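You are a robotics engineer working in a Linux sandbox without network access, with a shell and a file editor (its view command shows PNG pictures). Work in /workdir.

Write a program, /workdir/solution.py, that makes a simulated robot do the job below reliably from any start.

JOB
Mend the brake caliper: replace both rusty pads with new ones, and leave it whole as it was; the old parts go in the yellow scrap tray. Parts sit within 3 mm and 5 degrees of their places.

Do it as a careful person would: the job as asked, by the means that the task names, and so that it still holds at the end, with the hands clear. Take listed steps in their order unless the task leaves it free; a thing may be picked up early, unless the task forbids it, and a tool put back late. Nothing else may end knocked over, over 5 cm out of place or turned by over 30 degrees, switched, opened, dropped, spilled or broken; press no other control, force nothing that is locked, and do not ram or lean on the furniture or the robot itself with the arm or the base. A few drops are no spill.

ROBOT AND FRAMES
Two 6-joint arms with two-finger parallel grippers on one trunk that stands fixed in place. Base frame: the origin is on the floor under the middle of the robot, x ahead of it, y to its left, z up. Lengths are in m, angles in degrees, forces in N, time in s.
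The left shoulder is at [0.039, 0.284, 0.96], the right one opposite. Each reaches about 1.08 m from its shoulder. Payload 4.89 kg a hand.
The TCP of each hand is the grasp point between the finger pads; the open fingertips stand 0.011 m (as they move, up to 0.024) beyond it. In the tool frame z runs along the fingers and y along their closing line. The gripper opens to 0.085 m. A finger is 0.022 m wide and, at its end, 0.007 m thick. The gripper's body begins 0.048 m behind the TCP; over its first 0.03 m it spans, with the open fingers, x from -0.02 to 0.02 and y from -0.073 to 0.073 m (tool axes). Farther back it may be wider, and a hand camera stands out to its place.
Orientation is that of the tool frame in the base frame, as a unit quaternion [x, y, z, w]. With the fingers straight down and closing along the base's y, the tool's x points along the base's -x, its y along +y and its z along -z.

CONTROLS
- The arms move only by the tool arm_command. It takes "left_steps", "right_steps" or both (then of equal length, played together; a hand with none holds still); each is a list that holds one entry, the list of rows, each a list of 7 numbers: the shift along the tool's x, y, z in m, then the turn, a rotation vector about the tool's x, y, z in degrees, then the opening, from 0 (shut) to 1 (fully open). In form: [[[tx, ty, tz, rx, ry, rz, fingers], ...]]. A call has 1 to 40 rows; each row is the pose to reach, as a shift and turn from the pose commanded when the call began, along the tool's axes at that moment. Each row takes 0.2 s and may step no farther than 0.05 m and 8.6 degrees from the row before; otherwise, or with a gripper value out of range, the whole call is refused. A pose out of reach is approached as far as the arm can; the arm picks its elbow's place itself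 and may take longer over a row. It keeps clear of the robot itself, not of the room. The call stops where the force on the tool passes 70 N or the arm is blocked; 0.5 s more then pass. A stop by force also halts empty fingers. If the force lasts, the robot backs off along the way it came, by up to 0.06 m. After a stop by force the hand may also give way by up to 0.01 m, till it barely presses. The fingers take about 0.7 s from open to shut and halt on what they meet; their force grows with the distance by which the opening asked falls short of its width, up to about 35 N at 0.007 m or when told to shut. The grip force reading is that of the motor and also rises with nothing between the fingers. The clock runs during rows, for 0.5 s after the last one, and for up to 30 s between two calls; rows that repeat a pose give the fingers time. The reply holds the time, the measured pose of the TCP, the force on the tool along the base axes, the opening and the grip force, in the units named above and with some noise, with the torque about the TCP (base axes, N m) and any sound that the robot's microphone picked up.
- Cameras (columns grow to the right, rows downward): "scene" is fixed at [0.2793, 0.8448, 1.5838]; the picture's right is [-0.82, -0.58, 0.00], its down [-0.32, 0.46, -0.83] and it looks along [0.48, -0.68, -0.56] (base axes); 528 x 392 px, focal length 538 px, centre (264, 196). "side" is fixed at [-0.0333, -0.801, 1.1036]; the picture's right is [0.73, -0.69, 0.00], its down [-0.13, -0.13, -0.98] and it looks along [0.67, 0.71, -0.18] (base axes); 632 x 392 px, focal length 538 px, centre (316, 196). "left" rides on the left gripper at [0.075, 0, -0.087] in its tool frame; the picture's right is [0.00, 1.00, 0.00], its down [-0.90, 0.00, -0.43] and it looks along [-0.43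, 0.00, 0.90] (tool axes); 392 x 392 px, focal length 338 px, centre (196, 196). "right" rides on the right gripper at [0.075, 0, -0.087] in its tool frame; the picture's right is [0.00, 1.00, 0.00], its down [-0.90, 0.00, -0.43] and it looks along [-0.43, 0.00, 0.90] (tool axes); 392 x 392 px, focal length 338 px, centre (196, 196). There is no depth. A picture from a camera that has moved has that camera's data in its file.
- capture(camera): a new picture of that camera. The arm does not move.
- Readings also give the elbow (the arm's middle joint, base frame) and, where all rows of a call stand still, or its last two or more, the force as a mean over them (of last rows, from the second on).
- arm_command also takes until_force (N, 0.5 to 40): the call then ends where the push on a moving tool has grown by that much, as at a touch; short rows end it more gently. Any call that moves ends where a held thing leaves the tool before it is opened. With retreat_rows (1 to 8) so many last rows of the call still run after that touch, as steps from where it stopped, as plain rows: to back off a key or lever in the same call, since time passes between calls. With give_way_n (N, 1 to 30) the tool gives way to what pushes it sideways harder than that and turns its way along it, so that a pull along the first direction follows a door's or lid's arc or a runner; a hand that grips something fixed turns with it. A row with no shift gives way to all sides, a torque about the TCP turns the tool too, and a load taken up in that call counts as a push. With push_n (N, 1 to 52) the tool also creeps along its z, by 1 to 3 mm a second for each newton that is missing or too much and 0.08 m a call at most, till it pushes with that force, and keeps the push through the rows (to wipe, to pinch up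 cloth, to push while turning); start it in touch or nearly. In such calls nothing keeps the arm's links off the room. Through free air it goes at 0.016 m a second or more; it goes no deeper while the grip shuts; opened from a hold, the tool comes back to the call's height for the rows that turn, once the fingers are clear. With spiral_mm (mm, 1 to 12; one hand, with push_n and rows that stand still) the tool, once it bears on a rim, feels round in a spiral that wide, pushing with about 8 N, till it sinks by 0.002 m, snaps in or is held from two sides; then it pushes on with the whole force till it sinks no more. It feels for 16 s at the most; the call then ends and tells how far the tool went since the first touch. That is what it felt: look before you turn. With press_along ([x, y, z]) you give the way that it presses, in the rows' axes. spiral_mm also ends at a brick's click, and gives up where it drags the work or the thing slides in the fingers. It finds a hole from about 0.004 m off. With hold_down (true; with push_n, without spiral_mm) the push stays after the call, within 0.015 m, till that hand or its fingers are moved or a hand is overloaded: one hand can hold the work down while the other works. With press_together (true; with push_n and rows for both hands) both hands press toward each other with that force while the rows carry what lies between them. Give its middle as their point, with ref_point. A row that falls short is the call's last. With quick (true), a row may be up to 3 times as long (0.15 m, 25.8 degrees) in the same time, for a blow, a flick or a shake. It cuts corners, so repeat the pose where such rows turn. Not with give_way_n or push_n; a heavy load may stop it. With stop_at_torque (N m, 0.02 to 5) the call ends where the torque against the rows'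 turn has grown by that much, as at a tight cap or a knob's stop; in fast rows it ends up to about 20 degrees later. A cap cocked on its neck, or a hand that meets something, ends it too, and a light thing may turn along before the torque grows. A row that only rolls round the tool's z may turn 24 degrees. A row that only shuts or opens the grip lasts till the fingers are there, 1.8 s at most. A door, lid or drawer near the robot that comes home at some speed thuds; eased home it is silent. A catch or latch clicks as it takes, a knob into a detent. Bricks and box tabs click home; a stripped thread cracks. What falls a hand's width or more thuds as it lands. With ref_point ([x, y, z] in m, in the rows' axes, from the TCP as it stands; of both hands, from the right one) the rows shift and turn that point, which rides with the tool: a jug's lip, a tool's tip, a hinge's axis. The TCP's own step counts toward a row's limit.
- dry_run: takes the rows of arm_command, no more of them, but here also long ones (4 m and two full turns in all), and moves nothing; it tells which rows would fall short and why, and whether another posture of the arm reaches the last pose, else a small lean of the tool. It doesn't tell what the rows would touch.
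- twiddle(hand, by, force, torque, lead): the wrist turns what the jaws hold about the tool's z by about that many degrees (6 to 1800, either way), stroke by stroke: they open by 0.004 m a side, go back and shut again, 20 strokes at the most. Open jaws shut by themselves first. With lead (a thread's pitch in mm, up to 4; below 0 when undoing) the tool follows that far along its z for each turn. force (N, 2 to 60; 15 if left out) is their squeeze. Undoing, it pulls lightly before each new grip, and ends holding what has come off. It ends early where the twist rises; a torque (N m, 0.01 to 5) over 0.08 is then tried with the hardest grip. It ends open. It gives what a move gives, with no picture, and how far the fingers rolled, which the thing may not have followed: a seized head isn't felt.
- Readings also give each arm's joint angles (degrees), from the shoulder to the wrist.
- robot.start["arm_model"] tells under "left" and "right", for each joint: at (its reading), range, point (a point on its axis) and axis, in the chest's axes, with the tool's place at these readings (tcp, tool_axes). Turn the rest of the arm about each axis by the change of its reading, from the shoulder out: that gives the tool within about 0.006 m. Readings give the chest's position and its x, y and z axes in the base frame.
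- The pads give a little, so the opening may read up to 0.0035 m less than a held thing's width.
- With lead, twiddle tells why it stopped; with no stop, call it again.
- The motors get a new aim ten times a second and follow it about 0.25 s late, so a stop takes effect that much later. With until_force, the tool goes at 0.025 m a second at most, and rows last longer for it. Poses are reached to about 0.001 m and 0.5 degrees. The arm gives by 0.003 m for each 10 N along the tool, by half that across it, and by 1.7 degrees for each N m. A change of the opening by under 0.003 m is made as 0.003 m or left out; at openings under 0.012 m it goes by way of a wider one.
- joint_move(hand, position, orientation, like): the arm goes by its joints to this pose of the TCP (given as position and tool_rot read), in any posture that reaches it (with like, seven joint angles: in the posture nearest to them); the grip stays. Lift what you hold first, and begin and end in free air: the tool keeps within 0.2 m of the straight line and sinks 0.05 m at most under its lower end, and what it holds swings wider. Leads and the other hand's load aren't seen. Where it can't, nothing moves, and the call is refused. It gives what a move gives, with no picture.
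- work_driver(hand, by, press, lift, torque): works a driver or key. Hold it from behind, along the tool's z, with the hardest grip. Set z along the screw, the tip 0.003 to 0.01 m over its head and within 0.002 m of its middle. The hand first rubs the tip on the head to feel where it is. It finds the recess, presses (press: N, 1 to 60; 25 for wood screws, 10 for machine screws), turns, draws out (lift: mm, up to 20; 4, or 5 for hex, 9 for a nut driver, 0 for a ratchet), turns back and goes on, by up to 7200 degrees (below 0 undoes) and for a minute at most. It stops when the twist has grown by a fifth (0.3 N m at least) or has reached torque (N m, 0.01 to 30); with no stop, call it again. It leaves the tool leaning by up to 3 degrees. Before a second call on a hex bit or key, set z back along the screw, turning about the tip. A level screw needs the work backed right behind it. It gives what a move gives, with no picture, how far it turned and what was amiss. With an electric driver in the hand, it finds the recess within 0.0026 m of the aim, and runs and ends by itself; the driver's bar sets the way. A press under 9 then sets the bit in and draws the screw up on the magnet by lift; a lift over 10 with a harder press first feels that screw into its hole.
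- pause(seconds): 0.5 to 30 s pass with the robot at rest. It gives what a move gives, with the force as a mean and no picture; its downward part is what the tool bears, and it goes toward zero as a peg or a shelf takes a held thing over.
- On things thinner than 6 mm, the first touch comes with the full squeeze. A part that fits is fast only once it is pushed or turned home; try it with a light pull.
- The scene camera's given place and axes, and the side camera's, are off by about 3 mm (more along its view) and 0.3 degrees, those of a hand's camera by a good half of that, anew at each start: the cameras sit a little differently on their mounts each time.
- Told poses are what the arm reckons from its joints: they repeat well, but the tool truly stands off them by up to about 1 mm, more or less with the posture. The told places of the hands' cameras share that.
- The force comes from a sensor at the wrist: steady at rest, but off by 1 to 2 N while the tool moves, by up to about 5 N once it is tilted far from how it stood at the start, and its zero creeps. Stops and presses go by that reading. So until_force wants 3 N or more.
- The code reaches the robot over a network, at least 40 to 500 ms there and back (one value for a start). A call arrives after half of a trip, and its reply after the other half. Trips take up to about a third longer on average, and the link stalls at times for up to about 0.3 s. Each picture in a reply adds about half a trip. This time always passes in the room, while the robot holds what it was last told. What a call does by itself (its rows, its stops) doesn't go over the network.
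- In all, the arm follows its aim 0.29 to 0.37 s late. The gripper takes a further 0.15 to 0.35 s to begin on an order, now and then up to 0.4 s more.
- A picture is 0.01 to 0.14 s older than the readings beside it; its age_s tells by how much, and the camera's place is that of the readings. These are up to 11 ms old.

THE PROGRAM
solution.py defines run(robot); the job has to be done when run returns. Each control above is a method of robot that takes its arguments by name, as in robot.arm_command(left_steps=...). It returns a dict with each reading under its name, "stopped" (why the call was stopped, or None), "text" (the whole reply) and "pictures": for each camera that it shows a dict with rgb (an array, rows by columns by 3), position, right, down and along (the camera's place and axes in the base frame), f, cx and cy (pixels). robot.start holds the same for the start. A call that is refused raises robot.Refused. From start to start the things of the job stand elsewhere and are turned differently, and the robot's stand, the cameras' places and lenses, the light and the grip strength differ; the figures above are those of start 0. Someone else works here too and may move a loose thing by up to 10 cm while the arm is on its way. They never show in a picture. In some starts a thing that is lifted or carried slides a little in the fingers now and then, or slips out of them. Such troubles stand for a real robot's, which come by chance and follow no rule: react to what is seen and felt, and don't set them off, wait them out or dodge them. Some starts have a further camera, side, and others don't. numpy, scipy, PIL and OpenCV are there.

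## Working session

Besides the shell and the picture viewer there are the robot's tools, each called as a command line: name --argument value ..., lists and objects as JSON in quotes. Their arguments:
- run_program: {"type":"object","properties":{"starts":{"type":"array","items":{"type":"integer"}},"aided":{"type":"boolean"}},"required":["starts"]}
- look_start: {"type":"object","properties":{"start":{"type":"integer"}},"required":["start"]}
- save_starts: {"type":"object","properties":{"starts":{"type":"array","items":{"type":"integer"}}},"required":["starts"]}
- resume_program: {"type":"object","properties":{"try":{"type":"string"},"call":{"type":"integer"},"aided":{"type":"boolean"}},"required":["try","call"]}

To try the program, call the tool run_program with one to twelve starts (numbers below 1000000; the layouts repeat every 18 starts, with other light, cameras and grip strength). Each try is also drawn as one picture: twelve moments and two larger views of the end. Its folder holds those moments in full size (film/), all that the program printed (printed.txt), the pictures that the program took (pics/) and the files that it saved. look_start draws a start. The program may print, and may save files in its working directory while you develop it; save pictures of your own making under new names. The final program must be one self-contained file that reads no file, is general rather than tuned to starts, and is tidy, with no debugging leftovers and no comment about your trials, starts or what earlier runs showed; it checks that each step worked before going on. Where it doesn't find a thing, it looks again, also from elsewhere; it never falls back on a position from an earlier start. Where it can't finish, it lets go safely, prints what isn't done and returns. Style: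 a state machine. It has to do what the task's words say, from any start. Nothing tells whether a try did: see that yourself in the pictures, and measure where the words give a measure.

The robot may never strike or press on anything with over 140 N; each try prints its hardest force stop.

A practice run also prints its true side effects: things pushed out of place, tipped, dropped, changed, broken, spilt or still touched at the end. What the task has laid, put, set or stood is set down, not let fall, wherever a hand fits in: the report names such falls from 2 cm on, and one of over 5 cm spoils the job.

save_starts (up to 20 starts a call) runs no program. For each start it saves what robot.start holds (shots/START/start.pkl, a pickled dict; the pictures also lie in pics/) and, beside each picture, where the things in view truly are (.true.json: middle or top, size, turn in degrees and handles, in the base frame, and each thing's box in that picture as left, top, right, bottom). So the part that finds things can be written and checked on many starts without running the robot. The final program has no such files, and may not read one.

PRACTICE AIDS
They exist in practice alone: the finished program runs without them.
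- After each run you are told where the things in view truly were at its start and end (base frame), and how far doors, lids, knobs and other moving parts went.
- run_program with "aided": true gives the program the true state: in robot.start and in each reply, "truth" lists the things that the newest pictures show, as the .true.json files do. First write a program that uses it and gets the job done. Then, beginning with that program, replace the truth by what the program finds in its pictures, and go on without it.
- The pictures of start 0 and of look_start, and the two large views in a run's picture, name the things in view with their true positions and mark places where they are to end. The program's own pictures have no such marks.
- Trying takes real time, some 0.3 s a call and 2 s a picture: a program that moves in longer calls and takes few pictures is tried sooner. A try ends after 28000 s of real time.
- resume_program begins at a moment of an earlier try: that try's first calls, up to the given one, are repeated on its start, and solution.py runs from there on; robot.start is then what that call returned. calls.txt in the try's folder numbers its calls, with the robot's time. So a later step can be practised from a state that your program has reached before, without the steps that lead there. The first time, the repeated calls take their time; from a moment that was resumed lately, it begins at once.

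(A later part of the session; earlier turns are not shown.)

View /workdir/dev/v.png

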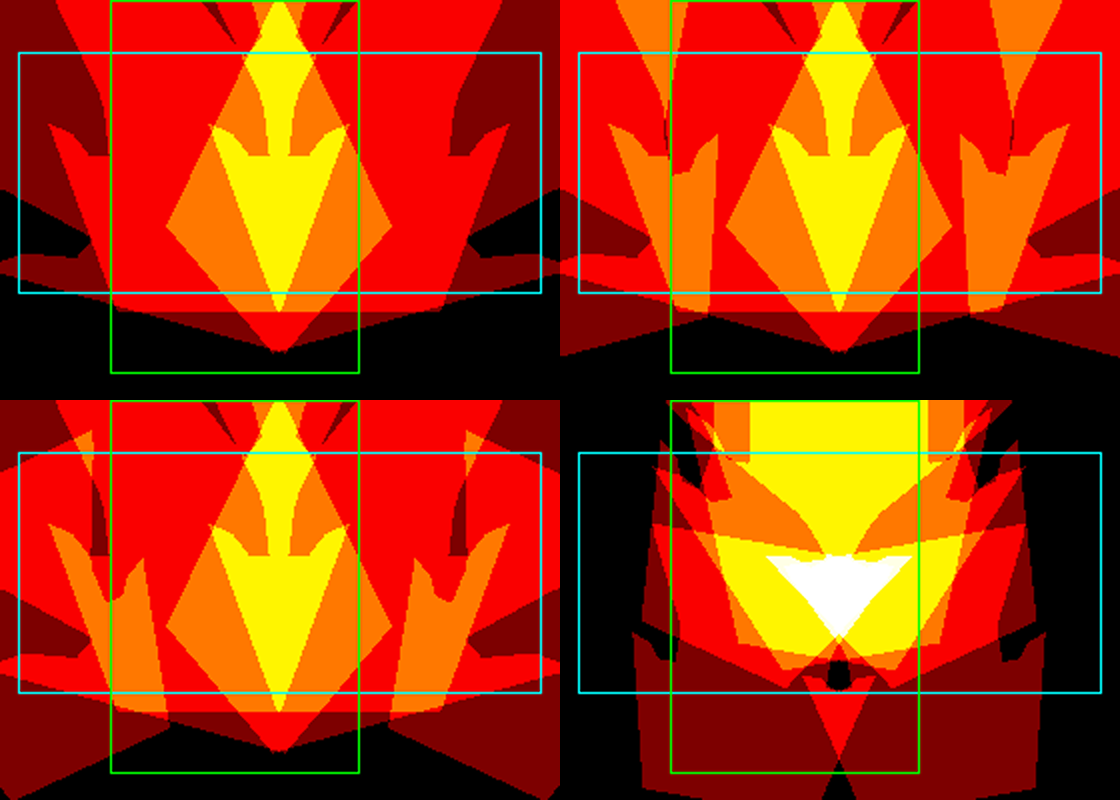

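```bash
cd /workdir; ls; ls dev dev/src; wc -l dev/src/*; cat dev/build.sh; cat dev/debug.py
```

```text
dev
pics
runs
shots
solution.py
start0
dev:
build.sh
calx.pkl
common.py
debug.py
e1.py
e2.py
e3.py
e4.py
e5.py
ed.py
exp_pull.py
fitcal.py
fitfing.py
fitfing2.py
fitpad.py
fitrest.py
found.pkl
fr.py
inhand.pkl
lg.sh
lib0.py
mont.py
reach.py
rect.py
sheet.py
sheet_left0.png
sheet_left1.png
sheet_right0.png
sheet_right1.png
sheet_scene0.png
sheet_scene1.png
sheet_side0.png
sheet_side1.png
src
src_v1
src_v2
t.py
tcol.py
tfind.py
tplan.py
tpoint.py
tstray.py
v.png
v1.png

dev/src:
10_geometry.py
20_models.py
30_vision.py
35_search.py
40_robot.py
45_hand.py
50_world.py
60_plan.py
70_eyes.py
80_job.py
  189 dev/src/10_geometry.py
   64 dev/src/20_models.py
  208 dev/src/30_vision.py
  177 dev/src/35_search.py
   69 dev/src/40_robot.py
   52 dev/src/45_hand.py
  131 dev/src/50_world.py
  283 dev/src/60_plan.py
  153 dev/src/70_eyes.py
  371 dev/src/80_job.py
 1697 total
cd /workdir; if [ "$1" = final ]; then cat dev/src/*.py > solution.py; else cat dev/src/*.py dev/debug.py > solution.py; fi; python3 -c "import ast;ast.parse(open('solution.py').read())"; wc -l solution.py


# ======== development only
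import pickle, time as _time, traceback, builtins as _b, zlib
np.set_printoptions(precision=1, suppress=True, linewidth=220)
DROPS = 0.55
_S = dict(truth=None, job=None, n=0, snaps=[], log=[], q=0, pose=None, left={}, seen={})
_LOG = open("log.txt", "w")
def _p(*a): _b.print(*a, file=_LOG, flush=True)
def _snap():
    j = _S["job"]
    return dict(n=_S["n"], things=[(t.name, "table" if t.host is j.world.table else getattr(t.host, "name", None), t.offset) for t in j.world.fixtures + j.world.parts], hands=[(h.name, h.base, h.home, h.pose, h.gap) for h in j.hands])
def print(*a):
    _b.print(f"#{_S['n']}", *a); _p("!!", f"#{_S['n']}", *a)
    if _S["job"]: _S["snaps"].append(_snap())
_NAMES = {"caliper": "red caliper", "tray": "yellow scrap tray", "pin": "pad pin", "rusty pad": "rusty pad", "new pad": "new blue pad", "leaflet": "brake pad leaflet"}
def _err(th):
    T = [t for t in _S["truth"] or [] if t["name"] == _NAMES.get(th.name) and "centre" in t]
    if not T or not th.known: return ""
    pose = th.pose
    c = apply(pose, np.array({"caliper": (0, 0, 44.5), "tray": (0, 0, 14), "pin": (46, 0, 0), "rusty pad": (1.5, 0, 41), "new pad": (5, 0, 41), "leaflet": (0, 0, 133)}[th.name]) * MM)
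    t = min(T, key=lambda t: np.linalg.norm(t["centre"] - c))
    return f"err {pose[:3, :3].T @ (c - t['centre']) / MM} yaw {heading(pose[:, 0]):.1f}/{(t['yaw'] + 270) % 360 - 180:.0f} tilt {angle_between(pose[:3, 2], Z):.1f}/{t.get('tilt')}"
class _Spy:
    def __init__(s, r): s.r, s.start, s.Refused = r, r.start, r.Refused
    def __getattr__(s, k):
        def f(**kw):
            o = getattr(s.r, k)(**kw); _S["n"] += 1
            if o.get("truth"):
                _S["truth"] = o["truth"]; _S["seen"][_S["n"]] = o["truth"]
            if k == "arm_command":
                h = "left" if "left_steps" in kw else "right"; opt = {a: b for a, b in kw.items() if "steps" not in a and a != "press_along"}
                if opt or o["stopped"] or "short" in o["text"]:
                    _p(f"  #{_S['n']} {o['time_s']:.0f}s {h[0]} {opt} F{np.array(o[h + '_wrist_force'])} gap {o[h + '_finger_gap'] * 1e3:.1f} {str(o['stopped'] or '')[:70]}" + (o["text"][:300] if "short" in o["text"] else ""))
            return o
        return f
def _wrap(cls, name, after, before=None):
    old = getattr(cls, name)
    def new(self, *a, **k):
        if before: before(self, *a, **k)
        r = old(self, *a, **k); after(self, r, *a, **k); return r
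    new.__name__ = name; setattr(cls, name, new)
def _bf(self, r, *a, **k): _S["q"] = max(_S["q"], r[0])
_wrap(Eyes, "best_fit", _bf); _wrap(Eyes, "stray_pin", _bf)
_cl = climb
def climb(*a):
    r = _cl(*a); _S["climb"] = r[0][0]; return r
def _pack(v):
    if not hasattr(v, "packed"): v.packed = (v.rgb.clip(0, 255).astype(np.uint8), v.pose, [([(s.colour, s.points, s.exact) for s in b.solids], b.pose) for b in v.robot])
    return v.packed
def _before(self, th, *a): _S.update(q=0, climb=0, before=_snap(), t0=_time.process_time())
def _keep(tag, th, views):
    w = _S["job"].world
    _S["log"].append(dict(n=_S["n"], tag=tag, k=(w.fixtures + w.parts).index(th), q=_S["q"], pose=th.pose if th.known else None, before=_S["before"], views=[_pack(v) for v in views]))
def _m(verb):
    def f(self, r, th, views):
        host = "table" if th.host is self.world.table else getattr(th.host, "name", None)
        _p(f" #{_S['n']} {verb} {th.name} q{_S['q']:.2f}" + (f" c{_S['climb']:.2f}" if _S["climb"] else "") + f" {'' if r else 'FAILED '}{_err(th)}" + (f" in {host} {th.offset[:3, 3] / MM} {rotation_vector(th.offset)}" if th.known and th not in self.world.fixtures else "") + (f" {_time.process_time() - _S['t0']:.0f}s" if verb == "seek" else ""))
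        _keep(verb + " " + th.name, th, views if isinstance(views, list) else [views])
    return f
for _n, _v in (("measure", "see"), ("locate", "find"), ("seek", "seek")): _wrap(Eyes, _n, _m(_v), _before)
def _mh(self, r, th, hand, view):
    g = inverse(th.offset) @ shift(z=24.2)
    _p(f" #{_S['n']} hand {th.name} q{_S['q']:.2f} {'' if r else 'FAILED '}tip {g[:3, 3] / MM} t{np.degrees(np.arccos(-g[2, 2])):.1f} {_err(th)}"); _keep("hand " + th.name, th, [view])
_wrap(Eyes, "measure_in_hand", _mh, _before)
_rand = np.random.default_rng(0)
def _tk(self, r, hand, part, grip, way):
    g = grip @ shift(z=24.2); _p(f" took {part.name} {hand.name} tip {g[:3, 3] / MM} t{np.degrees(np.arccos(-g[2, 2])):.0f} cam {grip[:3, 0]} gap {hand.gap:.1f}")
    count = _S.setdefault("dropped", {}).get(part, 0)
    _S["left"][part] = _rand.uniform(20, 520) + (100 if isinstance(part, Pin) and way.host else 0) if _rand.random() < DROPS and not count else np.inf
_wrap(Job, "take", _tk)
_wrap(Job, "next_state", lambda self, r, *a: _p(f"== #{_S['n']} {r.__name__} cpu {_time.process_time():.0f}"))
_wrap(Job, "release", lambda *a: 0, lambda self, hand, part, pose, host: _p(f"   release at {(inverse(pose) @ part.pose)[:3, 3] / MM}"))
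def _init(self, r, robot):
    global _rand, MOST_SETBACKS
    _S.update(job=self); _rand = np.random.default_rng(zlib.crc32(robot.start["pictures"]["scene"]["rgb"].tobytes()))
    if DROPS: MOST_SETBACKS = 12
_wrap(Job, "__init__", _init)
_mv = Job.move
def _move(self, hand, *waypoints, **options):
    load = self.world.load(hand)
    if load and waypoints and _S["left"].get(load, np.inf) < np.inf:
        poses, last = route([hand.pose, *waypoints], 10, 5), hand.pose
        for k, pose in enumerate(poses):
            _S["left"][load] -= apart(last, pose)[0]; last = pose
            if _S["left"][load] < 0:
                _S["left"][load] = np.inf; _S["dropped"][load] = 1
                if hand.move(*poses[:k + 1], **options): break
                _b.print(f"#{_S['n']} (let fall)"); _p(f" #{_S['n']} DROP at {load.place / MM}")
                hand.move(opening=load.width + 12, settle=3); hand.move(opening=0)
                if hand.gap < 3: return _mv(self, hand)
                return _mv(self, hand, *poses[k:], **options)
    return _mv(self, hand, *waypoints, **options)
Job.move = _move
_run = run
def run(robot):
    t0 = _time.process_time()
    try: _run(_Spy(robot))
    except Exception: print(traceback.format_exc()[-900:])
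    _p("cpu", round(_time.process_time() - t0)); pickle.dump(dict(log=_S["log"], snaps=_S["snaps"], truth=_S["seen"]), open("log.pkl", "wb"))
```

```bash
cd /workdir; cat dev/src/80_job.py
```

```text
# ---------------------------------------------------------------- the job

# Where a hand looks from: ahead of its shoulder, inwards and up (m), turned inwards and tilted ahead (degrees).
VANTAGES = [((0.52, 0.22, 0.13, 0, 15), (0.52, 0.22, 0.13, 50, 28)),
            ((0.68, 0.12, 0.12, 25, 12), (0.62, 0.36, 0.12, 10, 22)),
            ((0.50, 0.02, 0.20, -10, 25), (0.66, 0.26, 0.16, 60, 8))]
MOST_SETBACKS, MOST_STEPS = 8, 70


class Setback(Exception):
    """A step didn't work out. The job looks again and goes on from what it then sees."""


class Job:
    """A state machine: each state is a method that returns the next one."""

    def __init__(self, robot):
        readings = dict(robot.start)
        self.robot, self.world = robot, World()
        self.hands = [Hand(robot, readings, name) for name in HANDS]
        self.planner, self.eyes = Planner(self.world, self.hands), Eyes(self.world, self.hands)
        self.troubles = (Setback, robot.Refused)
        self.holder = None
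        self.setbacks = 0

    def run(self):
        state = self.survey
        for _ in range(MOST_STEPS):
            try:
                state = state()
            except self.troubles as trouble:
                print(f"{state.__name__}: {trouble}")
                self.setbacks += 1
                state = self.survey
            if not state or self.setbacks > MOST_SETBACKS:
                break
        if state:
            self.give_up()

    def next_state(self, all_done=None):
        """The step that is due, judged by where the parts are."""
        world, held = self.world, self.held()
        pins_in = any(pin.host is world.caliper for pin in world.pins)
        old_pads_gone = all(pad.host is world.tray for pad in world.old_pads)
        pads_done = old_pads_gone and all(map(world.seated, world.new_pads))
        if held in world.old_pads:
            return self.scrap_pad
        if held in world.new_pads:
            return self.fit_pad if old_pads_gone and not pins_in else self.set_aside
        if held:
            return self.thread_pin if pads_done else self.set_aside
        if pads_done:
            if all(map(world.seated, world.pins)):
                return all_done or self.survey
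            standing_out = any(pin.host is world.caliper and not world.seated(pin) for pin in world.pins)
            return self.press_pin if standing_out else self.thread_pin
        if any(pin.host in (None, world.tray) for pin in world.pins):
            return self.gather_pin
        if pins_in and any(pad.host is world.caliper for pad in world.old_pads) or pins_in and old_pads_gone:
            return self.draw_pin
        return self.fit_pad if old_pads_gone else self.scrap_pad

    # ---- the states

    def survey(self):
        """Look over the table and find every thing anew, from more places if one is missing."""
        views = []
        self.let_go_of_caliper()
        for turn_taken in range(len(VANTAGES)):
            for hand in self.hands:
                views += self.look_around(hand, VANTAGES[(turn_taken + self.setbacks // 3) % len(VANTAGES)])
            missing = self.eyes.take_stock(views)
            if not missing:
                return self.next_state(self.finish)
        raise Setback(f"the {missing.name} isn't to be seen")

    def draw_pin(self):
        world, planner = self.world, self.planner
        pin = next(pin for pin in world.pins if pin.host is world.caliper)
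        hand, grip, way, _ = self.choose(pin, FIRM_GRIPS[Pin], planner.drawing(pin.pose), planner.berths(pin))
        self.take(hand, pin, grip, way)
        for pose in way.poses[1:]:
            if (pose - pin.pose)[:3, 3] @ pose[:3, 0] < 0 and self.move(hand, pose @ grip, step=5, settle=0, until_force=40):
                self.release(hand, pin, pin.pose, world.caliper)
                raise Setback("the pin doesn't come out")
        self.let_go_of_caliper()
        return self.set_aside

    def gather_pin(self):
        """Pick up a pin that has fallen into the tray or onto something."""
        self.pick(next(pin for pin in self.world.pins if pin.host in (None, self.world.tray)), [])
        return self.set_aside

    def set_aside(self):
        world, part = self.world, self.held()
        hand = part.host
        way = self.bring(part, self.planner.berths)
        if not way:
            self.put_down(hand)
            raise Setback(f"the {part.name} has no good place as it is held")
        self.move(hand, raised(way.poses[0], -4) @ inverse(part.offset), step=4, until_force=3 if isinstance(part, Pin) else 6)
        self.release(hand, part, way.poses[0] if way.host else world.flat(part, part.pose), way.host or world.table)
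        self.sight(hand, part)
        return self.next_state()

    def scrap_pad(self):
        world, places = self.world, self.planner.scrap_places
        pad = self.held() or min((pad for pad in world.old_pads[::-1] if pad.host is not world.tray),
                                 key=lambda pad: pad.host is world.caliper)
        way = (self.held() or self.pick(pad, places(pad), any_grip=True)) and self.bring(pad, places)
        if not way:
            return self.set_aside
        hand, (low, steep, _) = pad.host, way.poses
        self.move(hand, steep @ inverse(pad.offset), step=5, settle=0, until_force=5)
        self.move(hand, low @ inverse(pad.offset), step=4, until_force=25)
        self.release(hand, pad, world.laid(pad, steep), world.tray)
        self.sight(hand, pad)
        return self.next_state()

    def fit_pad(self):
        world, seats = self.world, self.planner.pad_seats
        pad = self.held() or min((pad for pad in world.new_pads if not world.seated(pad)), key=lambda pad: pad.host is world.rack)
        way = (self.held() or self.pick(pad, seats(pad))) and self.bring(pad, seats)
        if not way:
            return self.set_aside
        hand, seat = pad.host, way.poses[0]
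        for across in (0, -2, 2):
            self.move(hand, seat @ shift(across, 0, 68) @ inverse(pad.offset), step=8)
            self.move(hand, seat @ shift(across, 0, -5) @ inverse(pad.offset), step=4, until_force=7)
            if pad.place[2] - seat[2, 3] < 4 * MM:
                self.release(hand, pad, seat, world.caliper)
                self.sight(hand, pad)
                return self.next_state()
            self.move(hand, moved(hand.pose, Z * (seat[2, 3] + 0.075 - pad.place[2])), step=8)
            self.eyes.look(hand)
        raise Setback("the pad catches on its way in")

    def thread_pin(self):
        """Guide a pin through the lugs and the pads' ears, as far as the fingers can push it."""
        world, seats = self.world, self.planner.pin_seats
        pin = self.held() or min((pin for pin in world.pins if not world.seated(pin)), key=lambda pin: pin.host is not None)
        way = (self.held() or self.pick(pin, seats(pin))) and self.bring(pin, seats)
        if not way:
            return self.set_aside
        hand = pin.host
        self.hold_caliper(hand, way.poses @ inverse(pin.offset))
        nearly_home, _, before, above, _ = way.poses
        self.move(hand, *np.array([above, above, before]) @ inverse(pin.offset), step=12, until_force=10)
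        for dip in (0, 2.5, -2.5, 5, -5):
            grip = turn(Y, -dip) @ inverse(pin.offset)
            self.move(hand, before @ grip, step=8)
            self.move(hand, before @ shift(56) @ grip, step=4, settle=0, until_force=7)
            if world.standing_out(pin) < 60:
                self.move(hand, nearly_home @ grip, step=4, settle=0, until_force=30)
                self.release(hand, pin, nearly_home @ shift(12 - world.standing_out(pin)), world.caliper)
                return self.press_pin
            self.move(hand, before @ grip, step=8, settle=0)
        raise Setback("the pin doesn't find its hole")

    def press_pin(self):
        """Press a pin home with the shut fingertips."""
        world, planner = self.world, self.planner
        pin = next(pin for pin in world.pins if pin.host is world.caliper and not world.seated(pin))
        pin.put(levelled(pin.pose), world.caliper)
        ways = planner.drawing(pin.pose)
        hand, grip, way, _ = self.choose(pin, FIRM_GRIPS[Pin], ways, ways, self.holder and [planner.other(self.holder)])
        self.approach(hand, pin, grip, way)
        seat, push = way.poses[0], fingertip_push(grip)
        start = seat @ shift(-world.standing_out(pin) - 10) @ push
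        self.move(hand, raised(start, 35), step=12, opening=0)
        if self.move(hand, start, step=5, settle=1, until_force=8):
            self.move(hand, raised(start, 35), step=12)
            raise Setback("the fingertips missed the pin")
        if self.move(hand, seat @ shift(7 + min(self.setbacks, 3)) @ push, step=3, until_force=40):
            self.move(hand, seat @ shift(10) @ push, step=3)
        behind = moved(hand.pose, -12 * MM * seat[:3, 0])
        self.move(hand, behind, backed(behind @ inverse(push) @ grip, 36), step=12)
        self.sight(hand, pin)
        self.let_go_of_caliper()
        if not world.seated(pin):
            raise Setback("the pin doesn't go home")
        return self.next_state()

    def finish(self):
        for hand in self.hands:
            self.park(hand)
        print("Both pads are changed.")

    def give_up(self):
        world = self.world
        with contextlib.suppress(*self.troubles):
            self.let_go_of_caliper()
            if self.held():
                self.set_aside()
        for hand, step in itertools.product(self.hands, (self.put_down, self.park)):
            with contextlib.suppress(*self.troubles):
                step(hand)
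        print(f"Not done: {sum(pad.host is not world.tray for pad in world.old_pads)} rusty pad(s) not in the tray,",
              f"{sum(not world.seated(pad) for pad in world.new_pads)} new pad(s) not fitted,",
              f"{sum(not (world.caliper.known and world.seated(pin)) for pin in world.pins)} pin(s) not home.")

    # ---- steps that the states share

    def held(self):
        return next((part for part in self.world.parts if part.host in self.hands), None)

    def choose(self, part, grips, sources, targets, hands=None):
        for needed in (0.8, -1.0, -2.5):
            choice = self.planner.transfer(part, grips, sources, targets, hands, needed)
            if choice:
                return choice
        raise Setback(f"no hand can take the {part.name} to its place")

    def move(self, hand, *waypoints, **options):
        """Move a hand and notice if its load slips out. Tells why the robot stopped, if it did."""
        stopped, load = hand.move(*waypoints, **options), self.world.load(hand)
        if load and hand.gap < 3:
            load.lose()
            raise Setback(f"the {load.name} slipped out of the fingers")
        return stopped

    def travel(self, hand, goal, opening=None):
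        """Go through free air. On the last stretch, down among the things, feel for obstacles."""
        load, gap = self.world.load(hand), hand.gap if opening is None else opening
        path = self.planner.path(hand, goal, gap)
        if not path:
            raise Setback("no clear path")
        step = 25 if load else 45
        poses = route([hand.pose, *np.repeat(path, 2, axis=0)], step, 7)
        free = max((k + 1 for k, pose in enumerate(poses) if self.planner.height(pose, gap, load) > 0.12), default=0)
        stopped = free and self.move(hand, *poses[:free], step=step, settle=1, opening=opening)
        if not stopped and poses[free:]:
            stopped = self.move(hand, *poses[free:], step=10, settle=1, opening=opening, until_force=10)
        if stopped:
            self.move(hand, raised(hand.pose, 30))
            raise Setback("the arm met something on its way")

    def park(self, hand):
        if apart(hand.pose, hand.home)[0] > 30 and hand is not self.holder and not self.world.load(hand):
            self.travel(hand, hand.home)

    def look_around(self, hand, vantages):
        """Pictures of the table. A hand with a load stays over it."""
        planner, other, views = self.planner, self.planner.other(hand), []
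        if self.world.load(hand):
            self.travel(hand, planner.within_reach(hand, raised(hand.pose, max(0, 1000 - hand.pose[2, 3] / MM))))
            return [self.eyes.look(hand)]
        self.park(other)
        for ahead, inwards, up, swing, tilt in vantages:
            goal = upright(hand.base + (ahead, -inwards * hand.side, up), -swing * hand.side) @ turn(Y, -tilt) @ FINGERS_DOWN
            if planner.room(hand, goal, WIDEST, rival=planner.arm_balls(other, other.pose, other.gap)) > 15:
                self.travel(hand, goal)
                if hand.opening < WIDEST - 1:
                    self.move(hand, opening=WIDEST, settle=1)
                views.append(self.eyes.look(hand))
        return views

    def sight(self, hand, part):
        """Measure a resting part, and the caliper if it sits in that, from close by."""
        view = self.eyes.look(hand)
        if part.host is self.world.caliper and not self.eyes.measure(part.host, view):
            raise Setback("the caliper isn't where it was")
        if not self.eyes.measure(part, view):
            part.lose()
            raise Setback(f"the {part.name} isn't where it should be")

    def approach(self, hand, part, grip, way):
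        """Go to a part, measure it and return the tool's pose to grip it. For a pin in the caliper, the other hand holds that."""
        aim = frame(axes=(inverse(part.pose) @ way.poses[0])[:3, :3]) @ grip
        self.park(self.planner.other(hand))
        self.travel(hand, backed(part.pose @ aim), part.opening)
        if isinstance(part, Pin) and part.host is self.world.caliper and not self.holder:
            self.watch_caliper(hand)
            self.hold_caliper(hand, way.poses @ grip)
        self.sight(hand, part)
        return part.pose @ aim

    def take(self, hand, part, grip, way):
        tool = self.approach(hand, part, grip, way)
        if self.move(hand, tool @ shift(z=-14), tool, step=5, settle=1, until_force=8):
            self.move(hand, hand.pose @ shift(z=-0.5), settle=0)
        reached = apart(hand.pose, tool)[0] < 3.5
        if reached:
            self.move(hand, opening=0)
        if not reached or abs(hand.gap - part.width) > 4:
            self.move(hand, opening=part.opening, settle=1)
            self.move(hand, backed(hand.pose))
            part.lose()
            raise Setback(f"the fingers missed the {part.name}")
        part.host, part.offset = hand, inverse(grip)

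    def pick(self, part, targets, any_grip=False):
        """Take a resting part and lift it clear. True if the grip suits one of the targets, False if only a berth."""
        planner, host = self.planner, part.host
        firm, sources = FIRM_GRIPS[type(part)], planner.ways_up(part, part.pose)
        every = firm + ROUGH_GRIPS[type(part)]
        direct = planner.transfer(part, firm, sources, targets) or any_grip and planner.transfer(part, every, sources, targets)
        hand, grip, way, _ = direct or self.choose(part, every, sources, planner.berths(part))
        self.take(hand, part, grip, way)
        start = hand.pose
        if self.move(hand, moved(start, (way.poses[1] - way.poses[0])[:3, 3]), step=5, settle=0, until_force=15):
            self.move(hand, start, step=5, until_force=10)
            self.release(hand, part, part.pose, host)
            raise Setback(f"the {part.name} doesn't come up")
        return bool(direct)

    def bring(self, part, targets):
        """Carry a part till it hovers, measured in the fingers, at a place that is measured too. None if the grip suits none."""
        hand = part.host
        self.park(self.planner.other(hand))
        for tried in range(4):
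            ways = targets(part)
            for way in ways:
                distance, angle = apart(way.poses[-1], part.pose)
                way.cost += tried and min(3, distance / 30 + angle / 10)
            _, way = self.planner.best_way(hand, part, inverse(part.offset), ways, needed=-1.5)
            if not way:
                return None
            distance, angle = apart(way.poses[-1], part.pose)
            if tried and distance < 8 and angle < 5:
                return way
            self.travel(hand, way.poses[-1] @ inverse(part.offset))
            view = self.eyes.look(hand)
            if way.host and not self.eyes.measure(way.host, view):
                raise Setback(f"the {way.host.name} isn't where it was")
        raise Setback(f"the {part.name} doesn't come to rest before its place")

    def release(self, hand, part, pose, host):
        part.put(pose, host)
        self.move(hand, opening=part.opening, settle=1)
        self.move(hand, hand.pose @ shift(z=-14), backed(hand.pose, 36), step=12)

    def put_down(self, hand):
        """Lower a hand's load onto whatever is under it, and let go."""
        load = self.world.load(hand)
        if load:
            self.move(hand, raised(hand.pose, -self.planner.height(hand.pose, hand.gap, load) / MM - 3), step=8, until_force=5)
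            self.release(hand, load, load.pose, None)
            load.lose()

    def hold_caliper(self, worker, tools):
        """Press the caliper down with the other hand, clear of a worker that has it in view and will go through `tools`."""
        hand, caliper = self.planner.other(worker), self.world.caliper
        tool = self.planner.hold(hand, worker, [*tools, worker.pose], Pin.opening)
        if tool is None:
            raise Setback("the other hand can't reach the caliper")
        tool = inverse(caliper.pose) @ tool
        self.travel(hand, raised(caliper.pose @ tool, 35), 0)
        self.watch_caliper(worker)
        self.holder = hand
        self.move(hand, raised(caliper.pose @ tool, 18), step=12, settle=0)
        if not self.move(hand, raised(caliper.pose @ tool, -10), step=4, until_force=5) or apart(hand.pose, caliper.pose @ tool)[0] > 7:
            raise Setback("the holding hand missed the caliper")
        self.move(hand, settle=10, push_n=40, hold_down=True, press_along=[float(v) for v in -hand.pose[2, :3]])
        self.watch_caliper(worker)

    def watch_caliper(self, hand):
        if not self.eyes.measure(self.world.caliper, self.eyes.look(hand)):
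            raise Setback("the caliper isn't where it was")

    def let_go_of_caliper(self):
        hand, self.holder = self.holder, None
        if hand:
            self.move(hand, raised(hand.pose, 45), step=12)
            self.park(hand)


def run(robot):
    Job(robot).run()
```

```bash
cd /workdir; cat dev/src/10_geometry.py dev/src/20_models.py dev/src/30_vision.py
```

```text
"""Change both pads of a brake caliper with a two-armed robot."""
import contextlib
import functools
import itertools

import cv2
import numpy as np
from scipy.sparse.csgraph import dijkstra
from scipy.spatial import ConvexHull
from scipy.spatial.distance import cdist
from scipy.spatial.transform import Rotation

MM = 1e-3
X, Y, Z = np.eye(3)
HANDS = ("right", "left")


# ---------------------------------------------------------------- poses (4 x 4, metres, degrees)

def unit(v):
    v = np.asarray(v, float)
    return v / (np.linalg.norm(v, axis=-1, keepdims=True) + 1e-12)


def frame(place=(0, 0, 0), axes=None):
    pose = np.eye(4)
    pose[:3, 3] = place
    if axes is not None:
        pose[:3, :3] = axes
    return pose


def shift(x=0.0, y=0.0, z=0.0):
    """A shift given in millimetres."""
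    return frame(np.array([x, y, z]) * MM)


def turn(axis, degrees):
    return frame(axes=cv2.Rodrigues(unit(axis) * np.radians(degrees))[0])


def inverse(pose):
    return frame(-pose[:3, :3].T @ pose[:3, 3], pose[:3, :3].T)


def apply(pose, points):
    return np.asarray(points) @ pose[:3, :3].T + pose[:3, 3]


def moved(pose, by):
    return frame(pose[:3, 3] + by, pose[:3, :3])


def raised(pose, mm):
    return moved(pose, Z * mm * MM)


def heading(v):
    return np.degrees(np.arctan2(v[1], v[0]))


def upright(place, yaw):
    return frame(place) @ turn(Z, yaw)


def rigid(pose):
    """A pose rid of the rounding errors in its axes."""
    return frame(pose[:3, 3], Rotation.from_matrix(pose[:3, :3]).as_matrix())


def levelled(pose):
    """A pose rolled about its x till its y is level."""
    across = unit(np.cross(Z, pose[:3, 0]))
    return frame(pose[:3, 3], np.column_stack([pose[:3, 0], across, np.cross(pose[:3, 0], across)]))


def rotation_vector(pose):
    return Rotation.from_matrix(pose[:3, :3]).as_rotvec(degrees=True)


def angle_between(a, b):
    return np.degrees(np.arccos(np.clip(unit(a) @ unit(b), -1, 1)))


def apart(a, b):
    """Distance (mm) and angle (degrees) between two poses."""
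    return np.linalg.norm(a[:3, 3] - b[:3, 3]) / MM, np.linalg.norm(rotation_vector(inverse(a) @ b))


def route(waypoints, mm, degrees):
    """Poses along straight lines between waypoints, at most so far apart. The first is left out."""
    poses = []
    for a, b in zip(waypoints, waypoints[1:]):
        distance, angle = apart(a, b)
        count = int(max(distance / mm, angle / degrees)) + 1
        twist = rotation_vector(inverse(a) @ b)
        for share in np.arange(1, count + 1) / count:
            poses.append(moved(a, share * (b - a)[:3, 3]) @ turn(twist, share * angle))
    return poses


# ---------------------------------------------------------------- shapes (given in millimetres)

class Solid:
    """A convex piece of one colour. Pieces that are not `exact` hide things but give no outline."""

    def __init__(self, colour, points, exact=True):
        points = np.asarray(points, float) * MM
        hull = ConvexHull(points)
        self.colour, self.exact = colour, exact
        self.points = points[hull.vertices]
        self.planes = hull.equations[np.unique(hull.equations.round(6), axis=0, return_index=True)[1]]
        self.low, self.high = self.points.min(0), self.points.max(0)
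        self.centre = (self.low + self.high) / 2
        self.radius = np.linalg.norm(self.points - self.centre, axis=1).max()


def box(colour, xs, ys, zs, rounding=0.0, exact=True):
    low, high = np.sort(np.array([xs, ys, zs], float)).T
    signs = np.array(list(itertools.product((-1, 1), repeat=3)))
    corners = (low + high) / 2 + signs * ((high - low) / 2 - rounding)
    octant = unit([d for d in itertools.product((0, 1), repeat=3) if any(d)]) * rounding * 1.03
    return Solid(colour, (corners[:, None] + signs[:, None] * np.minimum(octant, rounding)).reshape(-1, 3), exact)


def lathe(colour, profile, y=0.0, z=0.0, sides=20, exact=True):
    """A round piece along x, from (x, radius) pairs."""
    angles = np.arange(sides) * 2 * np.pi / sides
    return Solid(colour, [(x, y + r * np.cos(a), z + r * np.sin(a)) for x, r in profile for a in angles], exact)


def plate(colour, xs, half_outline, y=0.0, exact=True):
    """A flat piece across x, mirrored about y, from (half width, z) pairs."""
    return Solid(colour, [(x, y + s * w, z) for x in xs for s in (-1, 1) for w, z in half_outline], exact)


class Body:
    """Solids at a pose."""

    def __init__(self, solids, pose):
        self.solids, self.pose = solids, pose

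    def at(self, pose):
        return Body(self.solids, pose)

    @property
    def place(self):
        return self.pose[:3, 3]


def cast(bodies, origin, rays):
    """Depth, in ray lengths, and colour of what each ray meets first."""
    depth, colour = np.full(len(rays), np.inf), np.full(len(rays), "", "U8")
    lengths = np.linalg.norm(rays, axis=1)
    for body in bodies:
        start, ways = apply(inverse(body.pose), origin), rays @ body.pose[:3, :3]
        for solid in body.solids:
            to = solid.centre - start
            reach = to @ to - solid.radius ** 2
            near = np.flatnonzero(ways @ to > np.sqrt(reach) * lengths) if reach > 0 else np.arange(len(rays))
            if not len(near):
                continue
            slope = ways[near] @ solid.planes[:, :3].T
            slope[slope == 0] = 1e-12
            t = -(solid.planes[:, :3] @ start + solid.planes[:, 3]) / slope
            enter, leave = np.where(slope < 0, t, -np.inf).max(1), np.where(slope > 0, t, np.inf).min(1)
            hit = (enter < leave) & (enter > 0) & (enter < depth[near])
            depth[near[hit]], colour[near[hit]] = enter[hit], solid.colour
    return depth, colour


def clearance(balls, bodies, horizon=0.03):
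    """The least gap between balls (x, y, z, radius) and bodies, `horizon` at the most."""
    least = horizon
    for body in bodies:
        low, high = np.array([s.low for s in body.solids]), np.array([s.high for s in body.solids])
        centres, radii = apply(inverse(body.pose), balls[:, :3]), balls[:, 3]
        near = np.maximum(low.min(0) - centres, centres - high.max(0)).max(1) - radii < least
        if not near.any():
            continue
        centres, radii = centres[near], radii[near]
        outside = np.maximum(low[:, None] - centres, centres - high[:, None])
        gaps = np.linalg.norm(np.maximum(outside, 0), axis=2) + np.minimum(outside.max(2), 0) - radii
        for solid, gap in zip(body.solids, gaps):
            close = gap < least
            if close.any():
                faces = (centres[close] @ solid.planes[:, :3].T + solid.planes[:, 3]).max(1) - radii[close]
                least = min(least, np.maximum(gap[close], faces).min())
    return least


# ---------------------------------------------------------------- the things of the job (millimetres)

SIDES = (-1, 1)

# Caliper: the pins go in along x, z is up from the table.
CALIPER = [
    box("steel", (-75, 75), (-95, 95), (0, 9), exact=False),
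    box("red", (-46, 46), (-70, 70), (22, 26), 1.9),
    box("pocket", (-31, 31), (-46, 46), (9, 26.5), exact=False),
    box("steel", (-10.5, 10.5), (-36, 36), (26, 65), exact=False),
    box("brass", (18, 27), (-61, -52), (66, 86), exact=False),
    *[box("red", (30 * s, 52 * s), (-62, 62), (25, 68), 4.5) for s in SIDES],
    *[box("red", (-40, 40), (45 * s, 70 * s), (25, 68), 4.5) for s in SIDES],
    *[box("red", (-18, 18), (37 * s, 46 * s), (26, 65), exact=False) for s in SIDES],
    *[lathe("red", [(45 * s, 20), (54.7 * s, 20), (59.7 * s, 16.7)], 24 * t, 46.7, 24) for s in SIDES for t in SIDES],
    *[box("red", (31 * s, 43 * s), (26 * t - 9, 26 * t + 9), (60, 89), 1.5) for s in SIDES for t in SIDES],
]
PIN_SEATS = [shift(-53, 26 * s, 80) for s in SIDES]
PAD_SEATS = [shift(24, 0, 26) @ turn(Z, 180), shift(-24, 0, 26)]

# Pin: from the middle of its head, x towards its point.
PIN = [lathe("brass", [(-10, 5.9), (-9, 6.8), (9, 6.8), (10, 5.9)]), lathe("steel", [(10, 2.5), (97, 2.5), (102, 0.6)], sides=8)]
# How a pin may lie on the rest, from its seat: as it should, further back, or with its head on the first rib.
PIN_RESTING = [shift(), shift(-6), *[shift(along, 0, 6) @ turn(Y, 6) for along in (7, 13, 19)]]
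PIN_LYING = shift(z=7.4) @ turn(Y, 2.9)


def pad_solids(colour, lining):
    """A pad from the middle of its plate's foot: x towards the lining, z towards the tab."""
    return [plate(colour, (-2.2, 2.2), [(40.2, 0.6), (43, 3), (43, 46.3)]),
            plate(colour, (-2.2, 2.2), [(12, 40), (12, 79.3), (9.3, 82)]),
            *[plate(colour, (-2.2, 2.2), [(8.1, 40), (8.1, 63)], 26.2 * s) for s in SIDES],
            box("lining", (2.2, 2.2 + lining), (-36.4, 36.4), (1.5, 42.1))]


NEW_PAD, OLD_PAD = pad_solids("blue", 10), pad_solids("rust", 3)

RACK = [box("wood", (-57, 57), (-58, 58), (0, 6)), box("wood", (-22, 22), (-58, 58), (0, 24.5)),
        *[box("wood", (42 * s, 57 * s), (-58, 58), (0, 24.5)) for s in SIDES],
        *[box("wood", (-57, 57), (45 * s, 58 * s), (0, 24.5)) for s in SIDES]]
RACK_SEATS = [shift(37, 0, 6) @ turn(Z, 180), shift(-37, 0, 6)]

REST = [box("wood", (-50, 50), (-40, 40), (0, 4)),
        box("wood", (-19.8, -13.3), (-40, 40), (0, 22)), box("wood", (33.4, 40), (-40, 40), (0, 22))]
REST_SEATS = [shift(-32.5, 20 * s, 21.5) for s in SIDES]

TRAY = [box("yellow", (-55, 55), (-118, 118), (0, 4)),
        *[Solid("yellow", [(x * s, y * t, z) for t in SIDES for x, y, z in
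                           ((52, 116, 0), (55, 116, 0), (58, 122, 28), (62.5, 120, 28))]) for s in SIDES],
        *[Solid("yellow", [(x * t, y * s, z) for t in SIDES for x, y, z in
                           ((52, 115, 0), (52, 118, 0), (60, 121, 28), (58, 125.5, 28))]) for s in SIDES]]


def sheet(colour, ys, ups, lift=0):
    """A patch on the leaflet, a leaning card that faces -x."""
    return Solid(colour, [(0.448 * up - 97 - lift + x, y, 0.894 * up) for x in (0, 2) for y in ys for up in ups], False)


LEAFLET = [sheet("paper", (-210, 210), (0, 297)), box("paper", (-95, 97), (-210, 210), (0, 4), exact=False),
           sheet("red", (80, 157), (180, 206), 1), sheet("red", (37, 143), (60, 86), 1),
           sheet("red", (-83, -63), (40, 106), 1), sheet("red", (-157, -137), (40, 106), 1)]
TABLE = [box("table", (-2000, 2000), (-2000, 2000), (-60, 0), exact=False)]


# ---------------------------------------------------------------- pictures

def ramp(value, zero, one):
    return np.clip((value - zero) / (one - zero), 0, 1)


def likeness(rgb, colour):
    """How much each pixel looks like a colour, from 0 to 1. Yellow and brass look the same."""
    r, g, b = rgb[..., 0], rgb[..., 1], rgb[..., 2]
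    reddish, yellowish = (r - g) / (r + g + 20), (g - b) / (g + b + 20)
    if colour == "red":
        return ramp(reddish - np.maximum(yellowish, 0), 0.18, 0.36)
    if colour == "blue":
        return ramp(yellowish, -0.08, -0.18) * ramp(reddish, 0.02, -0.04)
    if colour == "wood":
        return (ramp(yellowish, 0.06, 0.11) * ramp(yellowish, 0.32, 0.24) * ramp(reddish, 0.03, 0.07)
                * ramp(yellowish - reddish, -0.04, 0.0))
    if colour == "rust":
        return (ramp(reddish, 0.07, 0.12) * ramp(reddish, 0.4, 0.3) * ramp(yellowish, 0.015, 0.045)
                * ramp(yellowish - reddish, 0.01, -0.03))
    return ramp(yellowish, 0.2, 0.32) * ramp(reddish, 0.34, 0.24)


class View:
    """One picture with its camera. `robot` holds the parts of the robot that may hide things."""

    def __init__(self, picture, pose, robot=(), gains=1.0):
        self.rgb = (np.asarray(picture["rgb"]) * gains).astype(np.float32)
        self.pose, self.robot = pose, list(robot)
        self.focal, self.middle = picture["f"], np.array([picture["cx"], picture["cy"]])
        self.size = np.array(self.rgb.shape[1::-1])
        self.origin = pose[:3, 3]
        self.maps = {}

    def project(self, points):
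        local = apply(inverse(self.pose), points)
        return local[..., :2] / np.maximum(local[..., 2:], 1e-3) * self.focal + self.middle

    def rays(self, pixels):
        slopes = (np.asarray(pixels, float) - self.middle) / self.focal
        return np.concatenate([slopes, np.ones(slopes.shape[:-1] + (1,))], -1) @ self.pose[:3, :3].T

    def on_level(self, pixels, height):
        rays = self.rays(pixels)
        return self.origin + rays * (height - self.origin[2]) / np.minimum(rays[..., 2:], -1e-3)

    def covers(self, pixels, border=2):
        return ((pixels > border) & (pixels < self.size - border)).all(-1)

    def map(self, colour):
        if colour not in self.maps:
            self.maps[colour] = likeness(cv2.GaussianBlur(self.rgb, (0, 0), 0.7), colour).astype(np.float32)
        return self.maps[colour]

    def compare(self, earlier, height):
        """Map what has come into the picture since an earlier view of the table from the same place."""
        pixels = np.stack(np.meshgrid(*[np.arange(n) + 0.5 for n in self.size]), -1)
        before = self.sample(earlier.rgb, earlier.project(self.on_level(pixels, height)))
        now, before = (cv2.GaussianBlur(rgb, (0, 0), 0.8) + 15 for rgb in (self.rgb, before))
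        before *= np.median(now / before, axis=(0, 1))
        change = np.maximum(cv2.erode(before, None) - now, now - cv2.dilate(before, None)).max(2) / now.mean(2)
        self.maps["new"] = ramp(change, 0.04, 0.14).astype(np.float32)
        self.maps["new brass"] = self.maps["new"] * self.map("brass")

    @staticmethod
    def sample(image, pixels):
        where = (pixels - 0.5).clip(-9, 9999).astype(np.float32)
        return cv2.remap(image, where[..., 0], where[..., 1], cv2.INTER_LINEAR, borderMode=cv2.BORDER_REPLICATE)


def white_balance(pictures):
    """Gains that make the greyish surroundings grey."""
    pixels = np.concatenate([np.asarray(p, float)[::4, ::4].reshape(-1, 3) for p in pictures])
    pixels = pixels[(pixels.min(1) > 45) & (pixels.max(1) < 245)]
    cast_colour = np.median(pixels / pixels.mean(1, keepdims=True), axis=0)
    return 1 / cast_colour


def camera_pose(picture):
    return rigid(frame(picture["position"], np.column_stack([picture["right"], picture["down"], picture["along"]])))


TINTS = ("red", "blue", "yellow", "brass", "wood", "rust")


def outline(view, body, others, spacing=2.5):
    """Visible points of a body's outline (its own frame), their normals and the colours on both sides."""
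    to_camera = inverse(view.pose) @ body.pose
    found = []
    for solid in body.solids:
        depth = apply(to_camera, solid.points)[:, 2]
        if not solid.exact or depth.min() < 0.02:
            continue
        pixels = view.project(apply(body.pose, solid.points))
        ring = cv2.convexHull(pixels.astype(np.float32), returnPoints=False).ravel()
        after = np.roll(ring, -1)
        sides = pixels[after] - pixels[ring]
        ends = np.cumsum(np.linalg.norm(sides, axis=1))
        along = np.arange(spacing / 2, min(ends[-1], 4000), spacing)
        k = np.searchsorted(ends, along)
        rest = (ends[k] - along) / np.linalg.norm(sides[k], axis=1)
        first, second = rest / depth[ring[k]], (1 - rest) / depth[after[k]]
        share = (first / (first + second))[:, None]
        normals = unit(sides[k][:, ::-1] * (1, -1))
        normals *= np.sign(((pixels[ring[k]] - pixels.mean(0)) * normals).sum(1, keepdims=True))
        found.append((share * solid.points[ring[k]] + (1 - share) * solid.points[after[k]], normals,
                      np.full(len(k), solid.colour, "U8")))
    if not found:
        return np.zeros((0, 3)), np.zeros((0, 2)), np.zeros(0, "U8"), np.zeros(0, "U8")
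    points, normals, inside = (np.concatenate(column) for column in zip(*found))
    pixels = view.project(apply(body.pose, points))
    own_depth = apply(to_camera, points)[:, 2]
    keep = np.flatnonzero(view.covers(pixels, 4))
    outside = inside.copy()
    for offset in (0.7, 3.0, -1.5):
        depth, colour = cast([body, *others, *view.robot], view.origin, view.rays(pixels[keep] + offset * normals[keep]))
        if offset > 0:
            outside[keep] = colour
            keep = keep[(colour != inside[keep]) & (depth > own_depth[keep] - 1.5 * MM)]
        else:
            keep = keep[colour == inside[keep]]
    keep = keep[np.isin(inside[keep], TINTS + ("rubber",)) | np.isin(outside[keep], TINTS)]
    return points[keep], normals[keep], inside[keep], outside[keep]


def find_edges(view, pixels, normals, inside, outside, reach):
    """How far along its normal each outline point finds its edge (pixels), and whether it does."""
    offsets = np.arange(-2 * reach - 5, 2 * reach + 6) / 2
    colours = view.sample(view.rgb, pixels[:, None] + offsets[:, None] * normals[:, None])
    member = np.zeros(colours.shape[:2])
    tinted = np.isin(inside, TINTS)
    rubber = inside == "rubber"
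    for tint in TINTS:
        member[inside == tint] = likeness(colours[inside == tint], tint)
        behind = ~tinted & ~rubber & (outside == tint)
        member[behind] = 1 - likeness(colours[behind], tint)
    member[rubber] = -np.log(colours[rubber].mean(2) + 10) * 1.5
    steps = np.lib.stride_tricks.sliding_window_view(member, 11, axis=1) @ np.array([1] * 5 + [0] + [-1] * 5) / 5
    best = (np.minimum(steps, 1 + 0.1 * steps) - 0.25 * np.abs(offsets[5:-5]) / reach).argmax(1)
    rows = np.arange(len(pixels))
    window = colours[rows[:, None], best[:, None] + np.arange(11)]
    window = np.where(rubber[:, None, None], window, window - window.mean(2, keepdims=True))
    inner, outer = window[:, :2].mean(1), window[:, -2:].mean(1)
    contrast = ((inner - outer) ** 2).sum(1)
    share = ((window[:, 2:9] - outer[:, None]) * (inner - outer)[:, None]).sum(2) / (contrast[:, None] + 1e-6)
    return offsets[5 + best] + (share.clip(0, 1).sum(1) - 3.5) / 2, (steps[rows, best] > 0.45) & (contrast > 60)


def nudge(pose, anchor, step):
    """A pose after a step (mm, degrees) along and about the axes of an anchor frame."""
    change = frame(step[:3] * MM, Rotation.from_rotvec(step[3:], degrees=True).as_matrix())
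    return anchor @ change @ inverse(anchor) @ pose


def fit(body, views, others, freedom, anchor=None, reaches=(10, 6, 3, 2)):
    """Lay a body's outline on the edges in some views.

    `freedom` tells how far it may be off (mm, degrees) along and about the axes of `anchor`.
    Returns the fitted body and the share of its outline that lies on edges.
    """
    anchor = body.pose if anchor is None else anchor
    freedom = np.asarray(freedom, float)
    free = np.flatnonzero(freedom)
    step, support, current = np.zeros(6), 0.0, body
    for reach in reaches:
        targets, count = [], 0
        for view in views:
            points, normals, inside, outside = outline(view, current, others)
            if len(points):
                pixels = view.project(apply(current.pose, points))
                offset, good = find_edges(view, pixels, normals, inside, outside, reach)
                targets.append((view, points[good], normals[good], ((pixels * normals).sum(1) + offset)[good]))
                count += len(points)
        if sum(len(t[1]) for t in targets) < 12:
            return current, 0.0

        def misses(trial):
            pose = nudge(body.pose, anchor, trial)
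            return np.concatenate([(v.project(apply(pose, p)) * n).sum(1) - at for v, p, n, at in targets])

        for scale in np.geomspace(reach / 2, max(reach / 6, 0.5), 4):
            miss = misses(step)
            slopes = np.column_stack([(misses(step + 0.01 * e) - miss) / 0.01 for e in np.eye(6)[free]])
            weighted = slopes.T / (1 + (miss / scale) ** 2) ** 2 / 4
            stiffness = 1 / freedom[free] ** 2
            step[free] -= np.linalg.solve(weighted @ slopes + np.diag(stiffness), weighted @ miss + stiffness * step[free])
        current = body.at(nudge(body.pose, anchor, step))
        support = (np.abs(misses(step)) < 1.2).sum() / count
    return current, support


def presence(body, views, others):
    """How much of a body's colour shows where it should (0 to 1), and in how many pixels it should."""
    corners = apply(body.pose, np.concatenate([s.points for s in body.solids if s.colour in TINTS]))
    shown = expected = 0.0
    for view in views:
        pixels = view.project(corners).clip(0, view.size)
        low, high = pixels.min(0), pixels.max(0)
        pitch = max(1.0, np.sqrt(np.prod(high - low) / 900))
        pixels = np.stack(np.meshgrid(*[np.arange(a, b, pitch) for a, b in zip(low, high)]), -1).reshape(-1, 2)
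        depth, colour = cast([body], view.origin, view.rays(pixels))
        seen = depth < cast([*others, *view.robot], view.origin, view.rays(pixels))[0]
        for tint in np.intersect1d(colour[seen], TINTS):
            values = view.sample(view.map(tint), pixels[None, seen & (colour == tint)])
            shown, expected = shown + values.sum() * pitch ** 2, expected + values.size * pitch ** 2
    return shown / max(expected, 1), expected
```

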